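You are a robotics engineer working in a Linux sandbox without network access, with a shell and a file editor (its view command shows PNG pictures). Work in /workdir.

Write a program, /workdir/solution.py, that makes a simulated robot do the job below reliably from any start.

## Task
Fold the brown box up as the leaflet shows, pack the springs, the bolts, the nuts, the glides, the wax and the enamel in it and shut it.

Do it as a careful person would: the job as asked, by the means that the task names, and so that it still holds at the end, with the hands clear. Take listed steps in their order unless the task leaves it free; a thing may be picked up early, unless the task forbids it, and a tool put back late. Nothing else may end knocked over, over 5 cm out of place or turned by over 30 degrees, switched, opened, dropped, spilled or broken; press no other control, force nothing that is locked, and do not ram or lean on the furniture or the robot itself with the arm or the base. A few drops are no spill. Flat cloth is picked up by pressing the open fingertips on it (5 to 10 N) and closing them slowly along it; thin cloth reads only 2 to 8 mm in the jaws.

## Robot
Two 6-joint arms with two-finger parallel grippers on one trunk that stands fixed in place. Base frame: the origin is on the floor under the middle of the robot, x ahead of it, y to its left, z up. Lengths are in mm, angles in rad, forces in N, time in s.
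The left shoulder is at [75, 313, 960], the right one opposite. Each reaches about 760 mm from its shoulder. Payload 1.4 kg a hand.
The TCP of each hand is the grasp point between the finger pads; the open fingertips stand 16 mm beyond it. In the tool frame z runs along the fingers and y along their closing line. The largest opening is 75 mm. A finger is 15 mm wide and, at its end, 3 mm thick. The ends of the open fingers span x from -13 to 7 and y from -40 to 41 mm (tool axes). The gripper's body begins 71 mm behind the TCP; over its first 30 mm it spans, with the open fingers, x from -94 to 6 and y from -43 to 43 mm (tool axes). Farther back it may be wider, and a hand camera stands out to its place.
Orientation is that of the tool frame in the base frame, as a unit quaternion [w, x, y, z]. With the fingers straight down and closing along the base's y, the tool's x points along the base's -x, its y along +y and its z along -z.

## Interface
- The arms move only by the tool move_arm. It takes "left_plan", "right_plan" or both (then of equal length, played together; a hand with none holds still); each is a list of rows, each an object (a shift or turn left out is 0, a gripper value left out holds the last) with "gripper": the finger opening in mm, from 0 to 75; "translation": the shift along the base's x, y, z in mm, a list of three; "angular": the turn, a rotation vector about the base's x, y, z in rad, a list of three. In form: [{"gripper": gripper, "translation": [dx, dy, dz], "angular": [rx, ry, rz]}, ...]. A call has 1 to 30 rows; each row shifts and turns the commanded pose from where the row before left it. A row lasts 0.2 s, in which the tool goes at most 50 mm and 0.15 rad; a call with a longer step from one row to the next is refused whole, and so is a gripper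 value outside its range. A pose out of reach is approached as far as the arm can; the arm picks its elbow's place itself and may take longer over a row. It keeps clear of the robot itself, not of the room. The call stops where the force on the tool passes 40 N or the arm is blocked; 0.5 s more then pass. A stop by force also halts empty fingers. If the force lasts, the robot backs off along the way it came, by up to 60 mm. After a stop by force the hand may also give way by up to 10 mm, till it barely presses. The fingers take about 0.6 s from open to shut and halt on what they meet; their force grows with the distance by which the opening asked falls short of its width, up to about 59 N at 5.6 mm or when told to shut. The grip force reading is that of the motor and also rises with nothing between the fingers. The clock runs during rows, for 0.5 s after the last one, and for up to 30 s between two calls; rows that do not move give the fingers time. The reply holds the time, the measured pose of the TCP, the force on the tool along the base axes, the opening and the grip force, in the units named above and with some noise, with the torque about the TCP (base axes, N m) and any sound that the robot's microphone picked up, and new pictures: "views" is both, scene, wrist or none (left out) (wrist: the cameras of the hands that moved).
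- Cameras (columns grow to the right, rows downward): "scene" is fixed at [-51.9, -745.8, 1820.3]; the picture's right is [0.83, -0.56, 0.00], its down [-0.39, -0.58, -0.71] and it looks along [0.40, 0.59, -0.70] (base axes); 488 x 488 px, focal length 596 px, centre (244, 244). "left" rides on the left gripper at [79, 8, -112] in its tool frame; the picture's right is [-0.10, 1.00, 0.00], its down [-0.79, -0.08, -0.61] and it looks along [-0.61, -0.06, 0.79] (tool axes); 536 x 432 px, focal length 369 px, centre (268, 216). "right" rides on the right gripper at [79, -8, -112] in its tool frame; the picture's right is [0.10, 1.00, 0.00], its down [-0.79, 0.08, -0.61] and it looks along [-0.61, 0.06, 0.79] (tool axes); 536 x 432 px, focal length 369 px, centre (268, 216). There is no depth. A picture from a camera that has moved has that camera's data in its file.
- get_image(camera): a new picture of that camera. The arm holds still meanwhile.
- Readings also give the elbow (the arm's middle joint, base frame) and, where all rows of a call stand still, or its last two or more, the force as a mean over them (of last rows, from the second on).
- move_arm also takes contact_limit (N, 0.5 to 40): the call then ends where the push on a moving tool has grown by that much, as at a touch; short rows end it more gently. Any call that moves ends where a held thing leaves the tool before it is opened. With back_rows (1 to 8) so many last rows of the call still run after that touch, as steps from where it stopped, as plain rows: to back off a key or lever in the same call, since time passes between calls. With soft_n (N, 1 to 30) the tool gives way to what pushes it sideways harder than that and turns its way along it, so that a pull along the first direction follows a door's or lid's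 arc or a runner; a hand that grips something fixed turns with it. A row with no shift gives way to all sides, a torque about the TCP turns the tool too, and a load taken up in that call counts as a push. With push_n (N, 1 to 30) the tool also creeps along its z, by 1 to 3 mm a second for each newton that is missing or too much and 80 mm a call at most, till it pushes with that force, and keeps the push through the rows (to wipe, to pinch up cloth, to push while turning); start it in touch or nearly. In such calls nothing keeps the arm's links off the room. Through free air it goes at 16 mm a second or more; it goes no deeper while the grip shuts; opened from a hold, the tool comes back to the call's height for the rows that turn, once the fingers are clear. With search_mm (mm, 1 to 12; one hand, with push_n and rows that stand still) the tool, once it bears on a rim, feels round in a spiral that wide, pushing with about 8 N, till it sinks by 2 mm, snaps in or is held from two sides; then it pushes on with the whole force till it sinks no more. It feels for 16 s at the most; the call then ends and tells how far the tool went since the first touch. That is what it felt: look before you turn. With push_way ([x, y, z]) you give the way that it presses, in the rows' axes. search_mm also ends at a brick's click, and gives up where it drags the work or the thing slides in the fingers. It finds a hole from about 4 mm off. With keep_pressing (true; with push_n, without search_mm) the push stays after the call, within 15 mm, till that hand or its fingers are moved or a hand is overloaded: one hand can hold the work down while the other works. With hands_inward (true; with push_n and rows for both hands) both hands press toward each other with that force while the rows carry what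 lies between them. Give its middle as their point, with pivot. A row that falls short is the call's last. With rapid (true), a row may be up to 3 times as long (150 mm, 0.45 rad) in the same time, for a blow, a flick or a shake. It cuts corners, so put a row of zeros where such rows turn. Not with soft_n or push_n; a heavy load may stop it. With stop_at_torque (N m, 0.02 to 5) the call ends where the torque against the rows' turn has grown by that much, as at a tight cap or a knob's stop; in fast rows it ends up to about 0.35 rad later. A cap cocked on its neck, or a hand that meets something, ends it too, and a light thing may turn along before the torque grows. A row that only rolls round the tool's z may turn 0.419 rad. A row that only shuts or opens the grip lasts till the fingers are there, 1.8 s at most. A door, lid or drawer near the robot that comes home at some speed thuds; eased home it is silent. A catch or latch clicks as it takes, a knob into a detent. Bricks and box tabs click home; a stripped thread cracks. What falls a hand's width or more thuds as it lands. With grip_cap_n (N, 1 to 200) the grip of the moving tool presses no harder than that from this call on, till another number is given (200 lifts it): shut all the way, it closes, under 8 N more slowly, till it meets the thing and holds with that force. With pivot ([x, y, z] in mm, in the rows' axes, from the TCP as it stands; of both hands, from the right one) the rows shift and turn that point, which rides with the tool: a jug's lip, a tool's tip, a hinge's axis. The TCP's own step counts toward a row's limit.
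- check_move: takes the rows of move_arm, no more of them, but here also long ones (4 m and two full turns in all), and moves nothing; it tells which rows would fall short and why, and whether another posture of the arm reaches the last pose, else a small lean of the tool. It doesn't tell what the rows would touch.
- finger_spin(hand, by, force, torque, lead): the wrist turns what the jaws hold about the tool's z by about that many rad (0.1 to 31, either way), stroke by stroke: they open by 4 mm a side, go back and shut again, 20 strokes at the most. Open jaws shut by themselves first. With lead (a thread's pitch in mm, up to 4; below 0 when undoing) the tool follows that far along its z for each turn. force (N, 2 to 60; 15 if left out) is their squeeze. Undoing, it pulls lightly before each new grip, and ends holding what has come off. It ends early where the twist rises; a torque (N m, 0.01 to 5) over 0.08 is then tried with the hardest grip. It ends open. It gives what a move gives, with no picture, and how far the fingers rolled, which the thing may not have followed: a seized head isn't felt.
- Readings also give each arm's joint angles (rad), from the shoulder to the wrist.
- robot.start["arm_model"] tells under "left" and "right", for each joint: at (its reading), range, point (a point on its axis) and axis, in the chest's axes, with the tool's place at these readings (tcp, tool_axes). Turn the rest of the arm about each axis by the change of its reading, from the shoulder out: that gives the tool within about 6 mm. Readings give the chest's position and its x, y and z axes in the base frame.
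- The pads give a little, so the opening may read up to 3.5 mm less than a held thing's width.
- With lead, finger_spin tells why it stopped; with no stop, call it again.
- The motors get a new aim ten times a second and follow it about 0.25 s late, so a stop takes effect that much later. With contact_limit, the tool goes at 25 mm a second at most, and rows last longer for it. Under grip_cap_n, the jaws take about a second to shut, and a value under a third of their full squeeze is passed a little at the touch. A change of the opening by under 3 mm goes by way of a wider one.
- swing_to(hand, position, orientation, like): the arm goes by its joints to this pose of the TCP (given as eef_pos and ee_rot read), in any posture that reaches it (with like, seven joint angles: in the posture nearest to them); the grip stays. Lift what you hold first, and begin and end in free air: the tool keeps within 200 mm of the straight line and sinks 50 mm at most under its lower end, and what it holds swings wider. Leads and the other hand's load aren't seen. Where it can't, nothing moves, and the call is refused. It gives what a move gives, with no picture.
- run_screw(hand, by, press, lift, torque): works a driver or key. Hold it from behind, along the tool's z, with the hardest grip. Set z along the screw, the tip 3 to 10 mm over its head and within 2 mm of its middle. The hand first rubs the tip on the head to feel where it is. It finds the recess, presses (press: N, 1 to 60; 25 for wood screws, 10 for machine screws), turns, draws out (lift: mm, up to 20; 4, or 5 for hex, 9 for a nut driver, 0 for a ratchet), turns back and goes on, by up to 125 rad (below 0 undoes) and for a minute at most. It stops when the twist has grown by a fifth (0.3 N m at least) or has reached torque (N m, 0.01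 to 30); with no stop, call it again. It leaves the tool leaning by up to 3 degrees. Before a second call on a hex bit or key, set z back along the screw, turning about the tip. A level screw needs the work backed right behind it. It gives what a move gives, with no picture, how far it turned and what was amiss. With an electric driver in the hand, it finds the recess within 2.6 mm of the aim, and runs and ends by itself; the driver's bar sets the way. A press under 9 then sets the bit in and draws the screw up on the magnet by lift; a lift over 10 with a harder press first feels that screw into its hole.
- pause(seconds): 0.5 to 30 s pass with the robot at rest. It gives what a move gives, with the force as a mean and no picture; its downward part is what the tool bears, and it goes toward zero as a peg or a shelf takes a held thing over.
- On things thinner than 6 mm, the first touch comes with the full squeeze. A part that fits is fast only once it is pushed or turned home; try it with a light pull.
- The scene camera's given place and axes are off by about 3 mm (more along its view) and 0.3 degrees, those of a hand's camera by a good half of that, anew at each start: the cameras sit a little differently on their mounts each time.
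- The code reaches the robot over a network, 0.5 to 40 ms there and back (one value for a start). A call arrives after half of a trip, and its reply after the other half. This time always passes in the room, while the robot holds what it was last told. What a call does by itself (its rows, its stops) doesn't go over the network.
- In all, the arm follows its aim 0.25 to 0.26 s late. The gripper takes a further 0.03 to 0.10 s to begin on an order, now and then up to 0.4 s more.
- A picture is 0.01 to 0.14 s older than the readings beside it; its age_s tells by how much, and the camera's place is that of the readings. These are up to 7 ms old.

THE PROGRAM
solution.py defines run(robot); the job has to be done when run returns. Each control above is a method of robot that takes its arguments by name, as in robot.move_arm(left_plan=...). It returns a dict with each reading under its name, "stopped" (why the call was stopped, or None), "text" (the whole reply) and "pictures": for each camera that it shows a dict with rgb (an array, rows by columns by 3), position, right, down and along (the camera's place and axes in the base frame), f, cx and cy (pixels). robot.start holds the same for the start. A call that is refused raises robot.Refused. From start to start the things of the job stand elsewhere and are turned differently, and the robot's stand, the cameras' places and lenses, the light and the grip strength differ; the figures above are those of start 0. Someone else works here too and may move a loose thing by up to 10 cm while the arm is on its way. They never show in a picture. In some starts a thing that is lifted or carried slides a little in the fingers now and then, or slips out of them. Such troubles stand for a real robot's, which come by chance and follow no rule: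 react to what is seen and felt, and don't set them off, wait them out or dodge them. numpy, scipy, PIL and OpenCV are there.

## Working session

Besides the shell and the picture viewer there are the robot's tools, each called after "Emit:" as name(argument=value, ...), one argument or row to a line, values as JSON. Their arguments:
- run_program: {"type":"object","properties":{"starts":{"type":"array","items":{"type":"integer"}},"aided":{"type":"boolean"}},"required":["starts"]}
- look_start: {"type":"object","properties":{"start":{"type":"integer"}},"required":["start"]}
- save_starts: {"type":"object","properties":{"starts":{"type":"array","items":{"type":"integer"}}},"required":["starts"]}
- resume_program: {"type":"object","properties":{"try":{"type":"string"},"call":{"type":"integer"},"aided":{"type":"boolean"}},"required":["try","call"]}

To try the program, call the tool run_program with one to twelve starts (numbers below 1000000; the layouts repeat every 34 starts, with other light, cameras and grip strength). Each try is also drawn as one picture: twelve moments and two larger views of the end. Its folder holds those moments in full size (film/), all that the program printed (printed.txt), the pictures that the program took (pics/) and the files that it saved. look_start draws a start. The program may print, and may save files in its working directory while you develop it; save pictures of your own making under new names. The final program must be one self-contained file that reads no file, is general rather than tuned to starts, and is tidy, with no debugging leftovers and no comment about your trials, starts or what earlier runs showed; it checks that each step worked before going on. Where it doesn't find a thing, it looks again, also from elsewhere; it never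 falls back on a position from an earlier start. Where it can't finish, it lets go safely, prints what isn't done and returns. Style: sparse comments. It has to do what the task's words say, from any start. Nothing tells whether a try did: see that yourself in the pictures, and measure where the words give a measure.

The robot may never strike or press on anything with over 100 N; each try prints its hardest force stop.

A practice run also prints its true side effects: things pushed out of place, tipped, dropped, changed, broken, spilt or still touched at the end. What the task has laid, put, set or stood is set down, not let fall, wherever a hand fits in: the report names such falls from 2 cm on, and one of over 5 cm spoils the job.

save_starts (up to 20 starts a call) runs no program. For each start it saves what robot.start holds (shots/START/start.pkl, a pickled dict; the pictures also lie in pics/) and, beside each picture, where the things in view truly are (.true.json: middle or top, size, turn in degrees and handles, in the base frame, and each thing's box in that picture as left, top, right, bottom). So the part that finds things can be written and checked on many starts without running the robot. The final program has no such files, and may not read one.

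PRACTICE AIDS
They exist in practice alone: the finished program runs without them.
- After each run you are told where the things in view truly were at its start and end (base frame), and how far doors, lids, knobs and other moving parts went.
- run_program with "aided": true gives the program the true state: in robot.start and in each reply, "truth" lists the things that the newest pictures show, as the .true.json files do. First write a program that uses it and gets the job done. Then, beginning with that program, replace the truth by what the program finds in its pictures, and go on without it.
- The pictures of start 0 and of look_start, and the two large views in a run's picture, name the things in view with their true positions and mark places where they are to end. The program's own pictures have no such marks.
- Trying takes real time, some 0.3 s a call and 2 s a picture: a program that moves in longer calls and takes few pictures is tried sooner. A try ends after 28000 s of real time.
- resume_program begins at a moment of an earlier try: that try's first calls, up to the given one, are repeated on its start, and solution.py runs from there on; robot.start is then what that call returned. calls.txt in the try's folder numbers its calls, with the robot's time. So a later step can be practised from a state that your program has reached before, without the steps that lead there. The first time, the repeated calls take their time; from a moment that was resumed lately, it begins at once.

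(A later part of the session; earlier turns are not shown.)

```bash
cd /workdir/dev; wc -l *.py; cat fold.py
```

```text
    40 aided.py
   152 bench.py
   128 box.py
    20 c52.py
    21 cache52.py
     2 cals.py
     5 d1.py
     6 d2.py
    13 d3.py
    25 d4.py
    42 d5.py
    40 d6.py
    24 d7.py
    50 debug.py
    18 dry.py
     6 ed.py
    24 exp1.py
    20 exp2.py
     9 exp3.py
    47 exp4.py
    47 exp5.py
    45 exp6.py
    13 exp7.py
    55 exp8.py
    44 exp9.py
    29 exp_cal.py
    21 exp_grip.py
    79 eyes.py
    85 fit0.py
   558 fold.py
   122 fold1.py
    24 hand.py
    57 harness.py
   188 items.py
    81 kin.py
    40 lib.py
    28 main.py
     6 mkstate.py
    31 mock.py
    14 mont.py
   344 pack.py
    92 plan.py
    16 raw.py
    16 rect.py
    40 rig0.py
   128 rig1.py
   163 rig2.py
   217 rig3.py
   181 rigmod.py
   312 see.py
     2 state.py
   461 steps.py
    13 stops.py
    19 t1.py
     5 t10.py
    22 t11.py
    12 t12.py
     9 t13.py
    20 t14.py
    17 t15.py
     9 t16.py
    13 t17.py
    15 t18.py
    10 t19.py
    38 t2.py
    15 t20.py
    14 t21.py
    18 t22.py
    30 t23.py
     8 t24.py
    13 t25.py
    15 t26.py
     4 t27.py
     4 t28.py
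    14 t29.py
    20 t3.py
    13 t30.py
    11 t31.py
    12 t32.py
     8 t33.py
     7 t34.py
    18 t35.py
    36 t4.py
    21 t5.py
    26 t6.py
    40 t7.py
     4 t8.py
    21 t9.py
    25 tools.py
    14 truthitems.py
     5 v.py
  4849 total


ACROSS, ON_LID = (150, 125, 100), (100, 125)
# flap: how far from its crease the blank is held, the angle it is bent to, and the least angle it should then keep
BENDS = {'far': (ACROSS, 153, 83), 'near': (ACROSS, 153, 83), 'far wing': (ON_LID, 156, 87), 'near wing': (ON_LID, 156, 87), 'flap': (ON_LID, 130, 65)}
EARS = ('far front ear', 'near back ear', 'near front ear', 'far back ear')
Y = vec(0, 1, 0)


def lowest_corner(R):
    return -6 * np.clip(R[2, 0] * 8, -1, 1)


def ranges(name):
    """The creases that work on a flap may have turned, with the angles that they can then have."""
    if name in ('back', 'lid'):
        return {'back': (0, 96), 'lid': (-14, 98)}
    if name == 'front':
        return {'front': (0, 100), 'inner': (-90, 110)}
    return {name: (-30 * (name in EARS), 124), **{ear: (-34, 10) for ear in EARS if PARTS[ear][0] == name}}


class Folder(Packer):
    """Folds the blank with one hand while the other holds it down."""

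    def hold(self, s, w):
        self.park(OTHER[s])
        self.travel(s, w, grip_cap_n=10)
        self.rig.reach(s, w.slack().by(UP * 8), tol=2, step=25)
        self.rig.go({s: [w.slack(), w]}, step=6, rot=.04, rest=2)

    def unhold(self, s, w):
        self.park(OTHER[s])
        self.rig.go({s: [w.slack(), w.slack().by(UP * 15)]}, step=8, rot=.05)

    def withdraw(self):
        """Lets go of everything and takes both hands to rest."""
        rig = self.rig
        if self.carrier:
            self.set_down()
        busy = [s for s in SIGN if not self.parked(s)]
        for s in busy:
            width = rig.last[s + '_grip_width']
            now = rig.here(s, loaded=True).but(grip=min(75, width + 20) if width > 1.5 else None)
            rig.go({s: now}, step=6, rest=3)
            if now.p[2] < 90:
                rig.go({s: self.above(s, backed(now, 35), 0)}, step=10)
        for s in sorted(busy, key=lambda s: -SIGN[s] * rig.here(s).p[1]):
            self.park(s)

    def inspect(self, name):
        """Takes a fresh look at a flap with the nearer hand."""
        spot = vec(0, 130, 40) if name in ('back', 'lid') else vec(*crease(self.angle, name)[0][:2], 25)
        s = 'left' if (self.rig.F @ spot + self.rig.o)[1] > 0 else 'right'
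        self.look_at(s, spot, 0, 15, (-35, 0, 150))
        self.look(s, {other: limits for other, limits in ranges(name).items() if other == name or other not in EARS or self.angle[other] < 30})

    def attempt(self, step, name, *args):
        """Carries out a step on a flap; if it breaks off, frees the hands and sees how the flap stands."""
        try:
            step(name, *args)
        except Trouble as why:
            print(f'{name}: {why}')
            self.withdraw()
            self.inspect(name)

    def lean_on(self, s, ways, held, **kw):
        """Moves the working hand while the holding hand takes up half of its sideways push."""
        hands = {s: ways, OTHER[s]: [held.but(force=held.force - w.force * (.5, .5, 0)) for w in ways]}
        for _ in range(6):
            if self.rig.go(hands, **{'step': 6, 'rot': .05, **kw}):
                return
            if not self.rig.slipped:
                break
            hands = {side: path[-1:] for side, path in hands.items()}
        raise Trouble('a hand was stopped')

    def trace(self, s, way, marks, held, cap=8, bear=8):
        """Follows a path against the card, adding the sideways push that it takes and riding up over what bears too hard."""
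        rig, extra, lift = self.rig, vec(0, 0, 0), 0
        for a, b in zip(marks, marks[1:]):
            ways = [way(k).by(UP * lift) for k in np.linspace(a, b, 3)[1:]]
            self.lean_on(s, [w.but(force=w.force + extra) for w in ways], held, step=4, rest=1)
            w = ways[-1]
            rig.show(f'{b:.2f} extra {extra} lift {lift:.1f}', s)  #D
            lag = (w.p - rig.here(s, w.at, True).p) * (1, 1, 0)
            if np.linalg.norm(lag) > 22:
                raise Trouble('the card does not give')
            total = w.force + extra + .15 * lag
            extra = total * min(1, cap / np.hypot(*total[:2]).clip(.1)) ** vec(1, 1, 0) - w.force
            lift = max(0, lift + (-rig.push(s, w.at)[2] - bear) / 3)
        return w

    def plan_flap(self, name, make, marks, places, tilts, depths, force, shapes, skip):
        """The working hand, its way for each fold angle and the holding hand's way. make(place, R, tilt) gives the ways on offer."""
        H, u, _ = crease(self.angle, name)
        axis, placed = np.cross(u, UP), {deg: self.shape(**{name: deg}) for deg in marks}

        def options():
            for s, place, facing, lean, tilt in product(SIGN, places, (1, -1), (0, -12, 12, -24, 24), tilts):
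                way = make(place, swivel(u, lean) @ aim(-UP, axis * facing), tilt)
                path = [(way(deg), placed[deg]) for deg in marks] + [(way(marks[0], 0).by(UP * 100), placed[marks[0]])]
                yield abs(lean) / 6 + abs(tilt - tilts[0]) / 3 + abs(place) / 40 + 4 * self.tried.count((name, len(marks), s, place)), s, path, (place, way)

        def spots(payload):
            for depth, across in product(depths, (0, -30, 30, -60, 60)):
                if abs(across - payload[0]) <= 45:
                    yield abs(across - payload[0]) / 8, tuple(np.round(H - u * depth + axis * across + UP * 1.5, 1))
        room, s, (place, way), held = self.planner().pair(options(), spots, [placed[marks[k]] for k in shapes], force, skip=skip)
        print('  plan', name, s, f'room {room:.1f} place', place, 'z', way(0).R[:, 2] * 57, 'x', way(0).R[:, 0], 'hold', held.p, held.R[:, 2] * 57, held.R[:, 0])  #D
        self.tried.append((name, len(marks), s, place))
        return s, way, held

    def pressed_to(self, s, name):
        """The angle to which the closed hand, where it now is, holds a flap."""
        H, u, n = crease(self.angle, name)
        w = self.rig.here(s, loaded=True)
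        P = np.r_[SKIN, SKIN * (1, -1, 1)] @ w.R.T + w.tcp() - H
        r = np.hypot(P @ u, P @ n)
        return np.degrees(np.arctan2(P @ n, P @ u) + 1.5 / r)[r < span(name) + 1].max(initial=0)

    def raise_edge(self, name, depths, top=32, force=8):
        """Lifts a flat flap by its cut edge. The finger leans ahead of the card, or the edge would slip off its tip."""
        rig, (H, u, _) = self.rig, crease(self.angle, name)
        axis = np.cross(u, UP)
        L, ahead, places, end = (109.5, 2, (0, -25, 25), 'inner') if name == 'front' else (span(name), -5, (0, -30, 30, -60, 60), name)

        def make(place, R0, tilt):
            def way(deg, f=force, down=0, bite=2.5):
                edge = H + axis * place + swivel(axis, deg) @ (L * u + 1.5 * UP)
                at = (lowest_corner(R0), -np.sign(R0[:, 1] @ u) * (2.5 + .21 * bite), 16 - bite)
                return Way(edge, swivel(axis, max(tilt, deg + ahead)) @ R0, 0, -u * f - UP * down, at)
            return way
        s, way, held = self.plan_flap(name, make, (0, top), places, (6, 12, 18, 24), depths, 20, (0,), [name, 'top', 'inner'])
        self.hold(OTHER[s], held)
        self.travel(s, way(0).by(u * 7), grip_cap_n=10)
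        self.look(s)
        for _ in range(3):
            Q, t = self.shape()[end]
            bite = np.clip((Q @ (H + L * u + 1.5 * UP) + t)[2] - .5, 2.5, 9)
            start = np.degrees(np.arcsin((bite - 2.5) / L))
            rig.reach(s, way(start, 0, 0, bite).by(u * 7 + UP * 6), step=20)
            self.lean_on(s, [way(start, 0, down, bite).by(u * 6) for down in (0, 3)], held, step=3, rest=2)
            rig.show('down', s)  #D
            self.lean_on(s, [way(start, force + 1, 3, bite)], held, rest=3)
            rig.show('push', s)  #D
            stages = np.linspace(start, top, 4)
            for a, deg in zip(stages, stages[1:]):
                self.lean_on(s, [way(k, force, 0, bite) for k in ((a + deg) / 2, deg)], held, step=3, rot=.03, rest=2)
                rig.show(f'{deg:.0f}', s)  #D
                if (rig.here(s, rig.goal[s].at, True).p - way(deg).p) @ u < -12:
                    self.lean_on(s, [way(deg, 0).by(UP * 15), way(deg, 0).by(UP * 15 + u * 14)], held)
                    break
            else:
                rig.wait(8)
                back = [way(deg * k, f * force, 0, bite) for k, f in ((.8, .6), (.6, .3), (.45, 0))]
                self.lean_on(s, back + [back[-1].by(u * 12), back[-1].by(u * 14 + UP * 25)], held, step=5, rot=.04)
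                self.angle[name] = 15
            self.look(s, {name: (0, 30)})
            if self.angle[name] > 8:
                break
        self.unhold(OTHER[s], held)

    def fold_over(self, name, depths, final):
        """Pushes a raised flap up and over, far enough for it to spring back to upright."""
        rig, (H, u, _) = self.rig, crease(self.angle, name)
        axis, L, start = np.cross(u, UP), span(name), self.angle[name]
        bite = min(15, L * np.sin(np.radians(start)) - 1.5)

        def make(place, R0, tilt):
            x, face, flat = lowest_corner(R0), -np.sign(R0[:, 1] @ u), 102 + tilt

            def way(deg, f=1):
                Q, R = swivel(axis, deg), swivel(axis, tilt) @ R0
                force = f * np.interp(deg, (70, 100, 150), (5, 3.5, 3)) * (Q @ UP if deg > 90 else -u)
                if deg > flat:
                    return Way(H + axis * place + Q @ ((L - np.interp(deg - flat, (5, 30), (bite, 15))) * u - 1.5 * UP), R, 0, force, (x, face * 3, 16))
                return Way(H + axis * place + Q @ (L * u - 1.5 * UP), R, 0, force, (x, face * (3 + .21 * bite), 16 - bite))
            return way
        s, way, held = self.plan_flap(name, make, (start, 90, final), (0, -30, 30, -60, 60), (0, 8, 16, 24), depths, 18, (1, 2), [name])
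        self.hold(OTHER[s], held)
        self.travel(s, way(start).by(u * 9), grip_cap_n=10)
        self.look(s)
        rig.reach(s, way(start, 0).by(u * 9 + UP), step=20, tol=1.5)
        self.lean_on(s, [way(start, 0), way(start)], held, rest=1)
        now, extra, dwell = start, vec(0, 0, 0), [8, 4, 2, 1]
        for _ in range(28):
            deg = min(final, now + 13)
            ways = [way(k) for k in ((now + deg) / 2, deg)]
            self.lean_on(s, [w.but(force=w.force + extra) for w in ways], held, step=4, rest=1)
            if self.pressed_to(s, name) > final - 3:
                rig.wait(dwell.pop())
            w, now = ways[-1], max(start, self.pressed_to(s, name))
            rig.show(f'{deg:.0f} now {now:.0f} extra {extra}', s)  #D
            if not dwell:
                break
            total = w.force + extra + (w.p - rig.here(s, w.at, True).p) * (.15, .15, 1.5 * (now > 115))
            extra = np.r_[total[:2] * min(1, 10 / np.hypot(*total[:2])), np.clip(total[2], -15, 3)] - w.force
        peek(self, s, name)  #D
        clear = way(90, 0).by(u * 14)
        self.lean_on(s, [way(deg, (deg - 90) / 90) for deg in np.linspace(final - 8, 90, 5)] + [clear, clear.by(UP * 55)], held, step=10)
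        self.angle[name] = .62 * final - 4
        self.look(s, ranges(name))
        self.unhold(OTHER[s], held)

    def fold_ear(self, name, final):
        rig, (_, hinge, u, _) = self.rig, PARTS[name]
        m, n, start = np.sign(hinge[0]), u[1], self.angle[name]
        shape_at = lru_cache(None)(lambda deg: self.shape(**{name: deg}))

        def options():
            for s, yaw, (tilt, toward) in product(SIGN, range(0, 360, 30), [(0, 0), *product((15, 30), (45, 90, 135, 180))]):
                R = swivel(np.cross(level(toward) * (-m, -n, 0), UP), tilt) @ aim(-UP, level(yaw))

                def way(deg, f=1, R=R):
                    spot = m * np.interp(deg, (90, final), (130, 113)), hinge[1] + n * 49
                    return touching(shape_at(deg), name, spot, R, f * max(deg, 0) / 100)
                path = [(way(deg), shape_at(deg)) for deg in (final, 90, start - 15)]
                high = (2 * path[0][0].p[2] + path[1][0].p[2]) / 3 - 18
                yield high / 4 + tilt / 20, s, path, way
        spots = [(0, (x, -n * y, 3)) for x in (0, -m * 40) for y in (0, 40)]
        room, s, way, held = self.planner().pair(options(), lambda _: spots, [shape_at(90), shape_at(final)], 18, skip=[name], clear_of_tip=0)
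        print('  plan', name, s, f'room {room:.1f} z', way(0).R[:, 2] * 57, 'x', way(0).R[:, 0], 'contact', way(90).p[2], way(final).p[2], 'hold', held.p, held.R[:, 2] * 57, held.R[:, 0])  #D
        self.hold(OTHER[s], held)
        self.travel(s, way(start - 15, 0), grip_cap_n=10)
        self.look(s, {name: (start - 16, start + 16)})
        start = self.angle[name]
        shape_at.cache_clear()
        rig.reach(s, way(start - 15, 0), step=20, tol=2)
        rig.show('pre', s)  #D
        self.lean_on(s, [way(deg) for deg in np.linspace(start, final, 13)], held, rest=2)
        rig.show('over', s)  #D
        rig.wait(12)
        peek(self, s, name)  #D
        self.lean_on(s, [way(deg, max(0, deg - 90) / 60) for deg in np.linspace(final - 10, 70, 8)] + [way(70, 0).by(UP * 70)], held, step=10)
        self.angle[name] = 87
        self.look(s, ranges(name))
        self.unhold(OTHER[s], held)

    def seat_side(self, side):
        """Presses on the top edge of an ear till it stands on the floor, which brings its side wall upright."""
        rig, m = self.rig, np.sign(PARTS[side][1][0])

        def options():
            for s, (end, n), facing, tilt in product(SIGN, (('front', 1), ('back', -1)), (1, -1), (0, -15, 15)):
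                name = f'{side} {end} ear'

                def way(deg, name=name, n=n, R=ry(np.radians(tilt)) @ aim(-UP, (0, facing, 0))):
                    Q, t = self.shape(**{side: deg})[name]
< truncated lines 343-374 >
...if not first:
            marks[:, :2] = np.clip(marks[:, :2], marks[0, :2], (91, 148))

        def shape_at(k):
            a, b = [np.interp(k, range(len(marks)), marks[:, i]) for i in (0, 1)]
            top = min(max(b / 2, b - 12), 90)
            return self.shape(front=a, top=top, inner=b - top)

        def make(place, R0):
            face = -np.sign(R0[1, 1])

            def way(k):
                _, _, tilt, grip, fy, fz = [np.interp(k, range(len(marks)), c) for c in marks.T]
                R, (Q, t) = rx(-np.radians(tilt)) @ R0, shape_at(k)['inner']
                grip = 4 * round(grip / 4)
                if np.degrees(np.arctan2(Q[2, 1], Q[1, 1])) % 360 < 102 - tilt:
                    return Way(Q @ (place, 206.3, 0) + t, R, grip, (0, fy, fz), (lowest_corner(R0), face * (grip / 2 + 3 + .21 * depth), 16 - depth))
                return Way(Q @ (place, 206.3 - depth, -1.5) + t, R, grip, (0, fy, fz), (lowest_corner(R0), face * (grip / 2 + 1.5), 14.5))
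            return way

        def options():
            for s, place, facing, lean in product(SIGN, (0, -25, 25), (1, -1), (0, -12, 12, -24, 24)):
                way = make(place, swivel(Y, lean) @ aim(-UP, (facing, 0, 0)))
                yield abs(lean) / 6 + abs(place) / 10, s, [(way(k), shape_at(k)) for k in (first, max(first, 3), 6, 10)], way
        spots = [(0, (x, y, 3)) for x in (0, -30, 30) for y in (-45, -20)]
        room, s, way, held = self.planner().pair(options(), lambda _: spots, [self.shape(front=90, top=90, inner=0)], 20, skip=['inner', 'top', 'front'])
        print('  plan roll', s, f'room {room:.1f} z', way(0).R[:, 2] * 57, 'x', way(0).R[:, 0], way(0).p, 'hold', held.p, held.R[:, 2] * 57, held.R[:, 0])  #D
        self.hold(OTHER[s], held)
        self.travel(s, way(first).by(Y * run_up), height=130, grip_cap_n=30)
        self.look(s)
        rig.reach(s, way(first).slack().by(Y * run_up), step=20, tol=1.5)
        rig.sounds.clear()
        end = self.trace(s, way, np.r_[first:6:.5, 6:10.1:.25], held)
        peek(self, s, name)  #D
        self.lock_front(s, end.p[0], rx(np.radians(-11)) @ end.R, held)
        self.unhold(OTHER[s], held)

    def lock_front(self, s, x, upright, held):
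        """Shuts the jaws on the front wall and the inner wall and presses them down till the tabs click."""
        rig = self.rig

        def astride(lean, width):
            return Way((x, 97.8, 55), rx(np.radians(lean)) @ upright, 0, at=(0, np.sign(upright[1, 1]) * width / 2, -16))
        for _ in range(3):
            self.lean_on(s, [astride(13, 28).but(grip=30)], held, rest=2)
            self.lean_on(s, [astride(13, 24)], held, rest=6, grip_cap_n=25)
            rig.show(f'shut {rig.last[s + "_grip_width"]}', s)  #D
            self.lean_on(s, [astride(1 + 12 * k, 9 + 15 * k) for k in np.linspace(1, 0, 9)[1:]], held, rest=2)
            rig.show(f'rolled {rig.last[s + "_grip_width"]}', s)  #D
            self.lean_on(s, [astride(1, 9)], held, rest=8, grip_cap_n=4)
            self.lean_on(s, [astride(1, 9).by(-UP * 8)], held, step=2, rest=2)
            rig.show('down', s)  #D
            peek(self, s, 'front')  #D
            if self.locked():
                break
        free = astride(0, 9).but(grip=30)
        self.lean_on(s, [free], held, rest=3)
        self.lean_on(s, [free.by(UP * 45), free.by(UP * 70).but(grip=0)], held, step=15)
        self.angle.update(front=90, top=85, inner=95)
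        self.look(s, {} if self.locked() else ranges('front'))
        if self.angle['front'] > 80 and self.angle['inner'] > 70:
            for place in (x,) if self.locked() else (x, -45, 45):
                top = Way((place, 92.9, 56.5), upright, 0)
                rig.reach(s, top.by(UP * 6))
                self.lean_on(s, [top, top.but(force=(0, 0, -15))], held, step=2, rest=5)
                rig.show('press', s)  #D
                self.lean_on(s, [top, top.by(UP * 12)], held)

    def locked(self):
        return self.rig.sounds.count('click') >= 2

    def on_front_wall(self):
        """The left hand's press on the top of the front wall, leaning out of the lid's way."""
        def options():
            for place, facing, lean in product((0, -35, 35), (1, -1), (0, -12, 12, -24, 24)):
                R0 = ry(np.radians(lean)) @ aim(-UP, (facing, 0, 0))
                w = Way((place, 92.5, 56.6), rx(np.radians(-25)) @ R0, 0, (0, -4, -20), (lowest_corner(R0), np.sign(R0[1, 1]) * 3, 16))
                tuck = Way((place, 80, 62), rx(np.radians(-10)) @ R0, 0)
                yield abs(lean) / 6 + abs(place) / 20, 'left', [(w, {}), (tuck, {})], (w, R0)
        found = self.planner().best(options())
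        if not found:
            raise Trouble('no room for the left hand')
        *_, cloud, (w, R0) = found[0]
        return w, R0, cloud

    def best_beside(self, options, cloud, **kw):
        rated = [(min(room, (ball_gap(cloud, points) - 12) / 1.5) - cost, way) for _, room, cost, _, points, way in self.planner().best(options, **kw)]
        if not rated:
            raise Trouble('no room for the right hand')
        print('  plan beside', max(r[0] for r in rated))  #D
        return max(rated, key=lambda r: r[0])[1]

    def lift_lid(self, name, top=60):
        """Lifts the lid by a wing, far enough for it to stay off the board."""
        rig, s = self.rig, 'right'
        held, _, cloud = self.on_front_wall()

        def options():
            for facing, lean, tilt in product((1, -1), (0, -8, 8), (0, 10, 20)):
                def way(deg, grip=0, R0=ry(np.radians(lean + self.angle['near wing'] - 90)) @ aim(-UP, (0, facing, 0)), tilt=tilt):
                    Q, t = self.shape(back=deg, lid=0)['near wing']
                    return Way(Q @ (-128, -262, 1.5) + t, rx(-np.radians(tilt * deg / top)) @ R0, grip, at=(0, 0, 8))
                yield abs(lean) / 3, s, [(way(deg), self.shape(back=deg, lid=0)) for deg in (0, top / 2, top)], way
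        way = self.best_beside(options(), cloud, skip=['near wing'], clear_of_tip=20)
        self.hold('left', held)
        self.travel(s, way(self.angle['back'], 30), grip_cap_n=8)
        self.look(s)
        w = way(self.angle['back'], 30)
        rig.reach(s, backed(w, 35), step=20, tol=2)
        rig.reach(s, w, step=10, tol=2)
        rig.go({s: w.but(grip=0)}, rest=7)
        rig.show(f'grip {rig.last[s + "_grip_width"]}', s)  #D
        if rig.last[s + '_grip_width'] > 1:
            rig.go({s: [way(deg) for deg in np.linspace(self.angle['back'], top, 13)[1:]]}, step=12, rot=.06, rest=2)
            rig.wait(8)
            peek(self, s, name)  #D
            rig.go({s: [way(deg) for deg in np.linspace(top, top * .55, 5)[1:]]}, step=15, rot=.08, rest=1)
            w, self.angle['back'] = way(top * .55, 40), 28
        rig.go({s: w}, rest=3)
        rig.go({s: w.by(UP * 100)}, step=20)
        self.look(s, {'back': (0, 50), 'lid': (-14, 20)})

    def lid_angle(self):
        """How far the lid's end has come round; 180 is shut."""
        _, y, z = crease(self.angle, 'flap')[0]
        return (np.degrees(np.arctan2(z - 54.6, -96.6 - y)) + 90) % 360 - 90

    def shut_lid(self, name):
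        """Pushes the lid up and over with one finger while the other comes to back the box."""
        rig, s = self.rig, 'right'
        held, R0, cloud = self.on_front_wall()

        def options():
            for place, facing, lean in product((0, -20, 20), (1, -1), (0, -12, 12, -24, 24)):
                def way(deg, f=1, x=held.p[0] + place, R0=ry(np.radians(lean)) @ aim(-UP, (facing, 0, 0))):
                    reach, grip = np.interp(deg, (45, 110), (165, 60)), 8 * round(np.interp(deg, (50, 110), (0, 9)))
                    R = rx(np.radians(np.interp(deg, (15, 50, 158, 180), (48, 37, 37, 22)))) @ R0
                    placed = self.shape(back=min(deg, 90), lid=max(deg - 90, 0))
                    return touching(placed, 'lid', (x, -149.7 - reach), R, f * 200 / (reach + 53 * (deg < 90)), grip=grip)
                yield abs(lean) / 6 + abs(place) / 10, s, [(way(deg), {}) for deg in (8, 60, 90, 120, 160, 180)], way
        way = self.best_beside(options(), cloud)
        self.park(s)
        now = rig.here('left', held.at)
        if np.linalg.norm(now.p - held.p) > 8 or np.linalg.norm(now.R - held.R) > .2:
            self.hold('left', held)
        first = way(8, 0)
        self.travel(s, first.by(-Y * 70), height=80, grip_cap_n=60)
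        rig.go({s: [first.by(-Y * 70), first]}, step=20, rest=2)
        for a, b in ((8, 50), (50, 110), (110, 140), (140, 154)):
            if not rig.go({s: [way(deg) for deg in np.linspace(a, b, 10)[1:]]}, step=15, rest=2):
                raise Trouble('the lid does not come over')
            rig.show(f'{b}', s)  #D
        self.tuck(way, held, R0)

    def tuck(self, way, held, R0):
        """The left hand pushes the flap in behind the front wall as the right lowers the lid, then presses the lid home."""
        rig, ahead = self.rig, 0

        def finger(deg, f, out=0):
            hinge = crease({**self.angle, 'back': 90, 'lid': deg - 90}, 'flap')[0]
            return Way((held.p[0], hinge[1] + 1.5 + out, hinge[2] - 26), rx(np.radians(-10)) @ R0, 0, (0, -f, 0), (lowest_corner(R0), -np.sign(R0[1, 1]) * 3, 16))

        def both(deg, f, out=0, **kw):
            w = way(deg - ahead)
            if not rig.go({'left': finger(deg, f, out), 'right': w.but(force=w.force + (0, f, 0))}, **kw):
                raise Trouble('a hand was stopped')
            rig.show(f'{deg}', 'right'), rig.show(f'{deg}', 'left')  #D

        def gauge(deg):
            self.angle.update(back=90, lid=deg - 90)
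            self.look('left', {'lid': (deg - 102, deg - 78), 'flap': (50, 116)}, loaded=True)
            return .7 * np.clip(self.lid_angle() - deg, -4, 4)
        rig.go({'left': [held.slack(), held.slack().by((0, 25, 8)), finger(159, 0, 45)]}, step=8, rest=1)
        both(159, 0, 45, step=3, rest=3)
        ahead += gauge(159)
        both(160, 1, 18, step=5, rest=1)
        both(160, 7, step=4, rest=4)
        both(165, 7, step=2, rest=3)
        ahead += max(gauge(165), -2)
        both(168.5, 7, step=2, rest=3)
        both(169.5, 0, 25, step=6, rest=2)
        peek(self, 'left', 'lid')  #D
        w = way(179 - ahead, 2)
        rig.go({'right': [way(175 - ahead, 2), w]}, step=2, rest=3)
        rig.show('shut', 'right')  #D
        peek(self, 'left', 'lid')  #D
        press = Way((held.p[0], 70, 55.5), R0, 0, (0, 0, -4))
        rig.go({'left': [finger(169.5, 0, 25).by(UP * 25), press.slack().by(UP * 25), press]}, step=5, rest=3)
        rig.show('press', 'left')  #D
        rig.wait(20)
        rig.go({'right': [w.slack(), w.slack().by((0, -15, 15)), w.slack().by((0, -60, 80))]}, step=8)
        self.park('right')
        rig.go({'left': press.slack().by(UP * 20)}, step=8)
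        self.angle.update(back=89, lid=91, flap=88)
        self.look_at('left', vec(0, 60, 55), 0, 15, (-35, 0, 150))
        rig.wait(5)
        self.look('left', {'lid': (50, 98)})
        if self.contents_show():
            self.angle.update(back=55, lid=50, flap=75)
            self.look('left', ranges('lid'))

    def contents_show(self):
        rig = self.rig
        views = Shot(rig, 'left').view(rig.cal['left']), self.scene_view()
        places = [place for view in views for name in HUES for place, *_ in outlines(view, name, self.board, BOARD_TOP + 20)]
        return any(abs((place - rig.o) @ rig.F).max() < 85 for place in places)

    def stand_up(self, *names):
        """Raises flaps, then bends them till they stay upright."""
        for more in (0, 0, 3, 6):
            for name in names:
                if self.angle[name] <= 8:
                    self.attempt(self.raise_edge, name, BENDS[name][0])
            for name in names:
                depths, final, least = BENDS[name]
                if 8 < self.angle[name] < least and (more or min(self.angle[other] for other in names) > 8):
                    self.attempt(self.fold_over, name, depths, final + more + 3 * (self.angle[name] > 60))
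        for name in names:
            if self.angle[name] < BENDS[name][2] - 10:
                raise Trouble(f'the {name} does not stay up')

    def draw_near(self, mm):
        """Slides the flat blank toward the robot under a fingertip."""
        rig, planner, shift = self.rig, self.planner(), vec(-mm, 0, 0)
        offers = [(min(room, planner.room(s, w.by(shift), {})[0]) - lean, s, w) for s in SIGN for room, lean, w, _ in planner.holds(s, [vec(-60, -85, 3)], [self.shape()], 8)]
        _, s, w = max(offers, key=lambda offer: offer[0])
        self.hold(s, w)
        start, pull = rig.here(s, w.at, True).p, 0
        for k in np.linspace(0, 1, 7)[1:]:
            rig.go({s: w.by(shift * k).but(force=(-pull, 0, -8))}, step=3, rest=2)
            pull = np.clip(pull + .2 * (rig.here(s, w.at, True).p - start - shift * k)[0], 0, 8)
            rig.show(f'drag {pull:.1f}', s)  #D
        self.unhold(s, w.but(p=(*rig.here(s, w.at, True).p[:2], 3)))
        self.seek_box()
        for name, item in self.loose.items():
            if panel_gap(item.into(rig.o, rig.F).skin(), self.shape()) < 8:
                self.locate(name)

    def fold_sides(self):
        """Brings the blank within easy reach; the side with the least room for the hands goes first."""
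        for _ in range(2):
            spare = self.rig.o[0] - max(self.board[0][0] - 55, 445)
            if spare > 22:
                self.draw_near(spare)
        self.stand_up(*(('near', 'far') if self.rig.o[0] < 430 else ('far', 'near')))

    def fold_ears(self):
        for name in EARS:
            for more in (0, 4, 8):
                if self.angle[name] < 77:
                    self.attempt(self.fold_ear, name, 142 + more)
            if self.angle[name] < 60:
                raise Trouble(f'the {name} does not stay in')
        for side in ('far', 'near') * 2:
            if self.angle[side] < 85:
                self.attempt(self.seat_side, side)

    def fold_front(self):
        for _ in range(5):
            if self.angle['front'] <= 7:
                self.attempt(self.raise_edge, 'front', (140, 115), 36, 6)
            if self.angle['front'] > 7:
                self.attempt(self.roll_front, 'front')
            if self.locked():
                self.angle.update({'front': 90, 'top': 88, 'inner': 92, 'near': 89, 'far': 89, 'near front ear': 90, 'far front ear': 90})
                self.latched = {'front', 'top', 'inner', 'near', 'far', 'near front ear', 'far front ear'}
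                return
        raise Trouble('the front wall does not lock')

    def close(self):
        for _ in range(5):
            if self.lid_angle() < 0:
                self.attempt(self.lift_lid, 'back')
            if self.lid_angle() >= 0:
                self.attempt(self.shut_lid, 'lid')
            if self.lid_angle() > 176:
                return
        raise Trouble('the lid does not stay shut')
```

```bash
cd /workdir/dev; sed -n 272,312p fold.py; cat rig3.py
```

```text
        front, bend = self.angle['front'], self.angle['top'] + self.angle['inner']
        Q, t = self.shape()['inner']
        depth = min(16, (Q @ (0, 206.3, 0) + t)[2] - 4) if bend < 60 else 16
        # front wall, both top creases, tilt, opening, push along y and z
        marks = np.array([(front, bend, 10, 0, -2, 0), (front + 12, bend + 12, 18, 0, -3, 0), (55, 16, 28, 0, -2, 1), (90, 14, 30, 0, -2, 0),
                          (91, 30, 30, 32, -3, -1), (91, 50, 32, 60, -3, -2), (91, 72, 32, 56, -2, -3), (90, 92, 28, 48, -2, -4),
                          (90, 114, 12, 44, -1, -4), (90, 134, 0, 36, -1, -3), (90, 148, -11, 32, -1, -1)], float)
        # a wall that is already bent over is taken up again with open jaws
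        first, run_up = (6, 45) if bend > 60 else (0, 9)
        if not first:
            marks[:, :2] = np.clip(marks[:, :2], marks[0, :2], (91, 148))

        def shape_at(k):
            a, b = [np.interp(k, range(len(marks)), marks[:, i]) for i in (0, 1)]
            top = min(max(b / 2, b - 12), 90)
            return self.shape(front=a, top=top, inner=b - top)

        def make(place, R0):
            face = -np.sign(R0[1, 1])

            def way(k):
                _, _, tilt, grip, fy, fz = [np.interp(k, range(len(marks)), c) for c in marks.T]
                R, (Q, t) = rx(-np.radians(tilt)) @ R0, shape_at(k)['inner']
                grip = 4 * round(grip / 4)
                if np.degrees(np.arctan2(Q[2, 1], Q[1, 1])) % 360 < 102 - tilt:
                    return Way(Q @ (place, 206.3, 0) + t, R, grip, (0, fy, fz), (lowest_corner(R0), face * (grip / 2 + 3 + .21 * depth), 16 - depth))
                return Way(Q @ (place, 206.3 - depth, -1.5) + t, R, grip, (0, fy, fz), (lowest_corner(R0), face * (grip / 2 + 1.5), 14.5))
            return way

        def options():
            for s, place, facing, lean in product(SIGN, (0, -25, 25), (1, -1), (0, -12, 12, -24, 24)):
                way = make(place, swivel(Y, lean) @ aim(-UP, (facing, 0, 0)))
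                yield abs(lean) / 6 + abs(place) / 10, s, [(way(k), shape_at(k)) for k in (first, max(first, 3), 6, 10)], way
        spots = [(0, (x, y, 3)) for x in (0, -30, 30) for y in (-45, -20)]
        room, s, way, held = self.planner().pair(options(), lambda _: spots, [self.shape(front=90, top=90, inner=0)], 20, skip=['inner', 'top', 'front'])
        print('  plan roll', s, f'room {room:.1f} z', way(0).R[:, 2] * 57, 'x', way(0).R[:, 0], way(0).p, 'hold', held.p, held.R[:, 2] * 57, held.R[:, 0])  #D
        self.hold(OTHER[s], held)
        self.travel(s, way(first).by(Y * run_up), height=130, grip_cap_n=30)
        self.look(s)
        rig.reach(s, way(first).slack().by(Y * run_up), step=20, tol=1.5)
        rig.sounds.clear()


FLEX = vec(0, 0.03, 0.11, 0.33, 0.53, 0)
PLAY = vec(0, 0.11, 0.15, 0.14, 0.12, 0)
MASSES = vec(1.2, 1.0, 0.45, 0.4, 0.7) * 9.81e-3
STIFF = vec(200, 330, 300, 12, 12, 9)
STICK = np.radians([.13, .25, .2, .5, .42, .55])
TIP = vec(0, 0, 16)
UP = vec(0, 0, 1)
OTHER = {'left': 'right', 'right': 'left'}


class Trouble(Exception):
    pass


def true_pose(side, q, x, load=0):
    """Where the tool truly is, given joint readings, the arm's calibration x and outside torques."""
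    pts, axes, p, R = chain(side, q)
    cs = np.array([(pts[1] + pts[2]) / 2, (pts[2] + pts[3]) / 2, (pts[3] + pts[4]) / 2, pts[4] + R[:, 2] * 20, pts[4] + R @ vec(5, 0, 70)])
    t = np.zeros(6)
    for j in range(1, 6):
        d = MASSES[j - 1:] @ (cs[j - 1:] - pts[j])
        t[j] = d[0] * axes[j][1] - d[1] * axes[j][0]
    t = t - load
    p, R = fk(side, q + np.radians(x[:6] + FLEX * t + PLAY * np.tanh(t / .05)))
    B = turn(np.radians(x[9:12]))
    o = vec(60, 300 * SIGN[side], 920)
    return B @ (p - o) + o + x[6:9], B @ R


def unit(v):
    return np.asarray(v, float) / np.linalg.norm(v)


def aim(z, x):
    z = unit(z)
    x = unit(vec(*x) - z * (z @ x))
    return np.array([x, np.cross(z, x), z]).T


def swivel(axis, deg):
    return turn(np.asarray(axis) * np.radians(deg))


def level(deg):
    return vec(np.cos(np.radians(deg)), np.sin(np.radians(deg)), 0)


class Way:
    """A hand's goal: the tool point `at` lies at p, with axes R, and pushes with `force`."""

    def __init__(self, p, R, grip=None, force=(0, 0, 0), at=TIP):
        self.p, self.R, self.grip, self.force, self.at = vec(*p), R, grip, vec(*force), vec(*at)

    def but(self, **kw):
        return Way(**{**self.__dict__, **kw})

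    def by(self, d):
        return self.but(p=self.p + d)

    def slack(self):
        return self.but(force=(0, 0, 0))

    def tcp(self):
        return self.p - self.R @ self.at


class Rig:
    """Both arms, moved in a working frame with origin o and axes F."""

    def __init__(self, robot):
        self.robot = robot
        self.last = robot.start
        self.cal = {s: np.zeros(18) for s in SIGN}
        self.o, self.F = vec(0, 0, 0), np.eye(3)
        self.cmd = {s: self.read(s) for s in SIGN}
        self.aim = {s: self.q(s) for s in SIGN}
        self.drag = {s: np.zeros(6) for s in SIGN}
        self.goal = {}
        self.sounds, self.slipped = [], False
        self.wall = max(leftmost(self.balls('left')) + 20, 510)

    def read(self, s):
        return vec(*self.last[s + '_eef_pos']), quat(self.last[s + '_ee_rot'])

    def q(self, s):
        return np.delete(self.last[s + '_joint angles'], 2)

    def balls(self, s):
        return arm_balls(s, self.q(s), self.last[s + '_grip_width'])

    def strain(self, s):
        return STIFF * (ik(s, *self.cmd[s])[0] - ik(s, *self.read(s))[0] - self.drag[s])

    def here(self, s, at=TIP, loaded=False):
        q = self.q(s)
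        p, R = true_pose(s, q, self.cal[s], self.strain(s) if loaded else 0)
        p = p + self.read(s)[0] - fk(s, q)[0]
        return Way(self.F.T @ (p + R @ at - self.o), self.F.T @ R, at=at)

    def push(self, s, at=TIP):
        """The force that the tool exerts, from how far the joints trail their aims."""
        pts, axes, p, R = chain(s, self.q(s))
        doubt = STIFF * np.maximum(STICK, .004)
        J = np.cross(axes, p + R @ at - pts) / 1000
        return self.F.T @ np.linalg.lstsq(J / doubt[:, None], self.strain(s) / doubt, rcond=None)[0]

    def joints(self, s, w, rounds=3):
        """Joint readings at which the hand is truly at w, the torques for its push, and the margin of reach."""
        R = self.F @ w.R
        p = self.F @ w.tcp() + self.o
        pr, Rr = p, R
        for _ in range(rounds):
            q = ik(s, pr, Rr)[0]
            pts, axes, p0, R0 = chain(s, q)
            tau = (np.cross(p0 + R0 @ w.at - pts, self.F @ w.force) * axes).sum(1) / 1000
            pt, Rt = true_pose(s, q, self.cal[s], tau)
            pr, Rr = p - (pt - p0), R0 @ Rt.T @ R
        q, m = ik(s, pr, Rr)
        return q, tau, m

    def command(self, s, w):
        q, tau, m = self.joints(s, w)
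        if m < 0:
            print('  REACH', s, w.p, np.degrees(q), round(m, 2))
        if w is not self.goal.get(s):
            self.drag[s] = np.clip(self.drag[s] + 4 * (q - self.aim[s]), -STICK, STICK)
        self.aim[s], self.goal[s] = q, w
        return fk(s, q + tau / STIFF + self.drag[s])

    def guard(self, stations):
        """Refuses a move on which the arms would come too near each other."""
        now = {s: self.q(s) for s in SIGN}
        least = min(10, ball_gap(*[arm_balls(s, now[s]) for s in SIGN]) - 3)
        for station in stations:
            then = {**now, **{s: self.joints(s, w, 1)[0] for s, w in station.items()}}
            for k in (.33, .67, 1):
                if ball_gap(*[arm_balls(s, now[s] + k * (then[s] - now[s])) for s in SIGN]) < least:
                    raise Trouble('the arms would meet')
            now = then

    def go(self, goals, step=35, rot=.12, rest=0, views='none', **kw):
        """Moves the hands through their lists of ways; False if the move ended early."""
        goals, self.slipped = {s: g if isinstance(g, list) else [g] for s, g in goals.items()}, False
        plans, passed = {s: [] for s in goals}, {s: [self.cmd[s]] for s in goals}
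        count = max(len(g) for g in goals.values())
        self.guard([{s: g[min(k, len(g) - 1)] for s, g in goals.items()} for k in range(count)])
        for k in range(count):
            legs = {}
            for s, g in goals.items():
                w = g[min(k, len(g) - 1)]
                p, R = self.command(s, w)
                legs[s] = p - self.cmd[s][0], log(R @ self.cmd[s][1].T), w.grip
                self.cmd[s] = p, R
            n = int(max(1, *[np.ceil(max(np.linalg.norm(d) / step, np.linalg.norm(a) / rot)) for d, a, _ in legs.values()]))
            for s, (d, a, grip) in legs.items():
                row = {'translation': (d / n).tolist(), 'angular': (a / n).tolist()}
                plans[s] += [row if grip is None else {**row, 'gripper': float(grip)}] * n
                p, R = passed[s][-1]
                passed[s] += [(p + d * (j + 1) / n, turn(a * (j + 1) / n) @ R) for j in range(n)]
        n = len(plans[s]) + rest
        for i in range(0, n, 30):
            rows = {s + '_plan': (p + [{}] * rest)[i:i + 30] for s, p in plans.items()}
            self.note(self.robot.move_arm(**rows, views=views if i + 30 >= n else 'none', **kw))
            short = [k for k in self.last if 'out of reach' in k]
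            if self.last['stopped'] or short:
                print('  STOP', (self.last['stopped'] or '')[:70], [(k, self.last[k]) for k in short])
                if 'blocked' in (self.last['stopped'] or '') and leftmost(self.balls('left')) > self.wall - 45:
                    self.wall = leftmost(self.balls('left')) - 5
                self.slipped = 'held thing' in (self.last['stopped'] or '')
                done = i + int(re.search(r'row (\d+)', self.last['stopped'])[1]) if self.slipped else 0
                for s in SIGN:
                    self.pin(s, passed[s][min(done, len(passed[s]) - 1)] if self.slipped and s in goals else self.read(s))
                return False
        return True

    def note(self, reply):
        self.last = reply
        self.sounds += re.findall('[a-z]+', str(reply.get('heard', '')))

    def pin(self, s, pose):
        """A stop leaves the commanded pose unknown; a swing to a stated pose close by settles it."""
        for p, R in (pose, self.read(s), (self.read(s)[0] + 3 * UP, self.read(s)[1])):
            try:
                self.note(self.robot.swing_to(hand=s, position=p.tolist(), orientation=np.roll(Rot.from_matrix(R).as_quat(), 1).tolist(), like=self.last[s + '_joint angles']))
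            except self.robot.Refused as e:
                print('  refused', s, e)
                continue
            if not self.last['stopped']:
                self.cmd[s] = p, R
                return
        self.cmd[s] = self.read(s)

    def reach(self, s, ways, tol=1., **kw):
        """Goes to a pose in free air and works off what joint friction leaves."""
        ok = self.go({s: ways}, rest=3, **kw)
        w = self.goal[s]
        for _ in range(3):
            if not ok or abs(w.p - self.here(s, w.at).p).max() < tol:
                break
            e = self.aim[s] - ik(s, *self.read(s))[0]
            fresh = np.where(e * self.drag[s] > 0, self.drag[s] + e, np.sign(e) * STICK * .8)
            self.drag[s] = np.where(abs(e) > vec(1, 1, 1.5, 2.5, 2.5, 5) * 1e-3, fresh, self.drag[s])
            ok = self.go({s: w}, rest=2)
        return ok

    def snap(self, hands, views):
        self.note(self.robot.move_arm(**{s + '_plan': [{}] for s in hands}, views=views))

    def wait(self, seconds):
        self.note(self.robot.pause(seconds=seconds))

    def show(self, label, s):
        g = self.goal[s]
        h = self.here(s, g.at, True)
        print(f'{self.robot.n} {label} {s[0]} at', h.p, 'err', h.p - g.p, np.degrees(log(h.R @ g.R.T)), 'push', self.push(s, g.at))
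```

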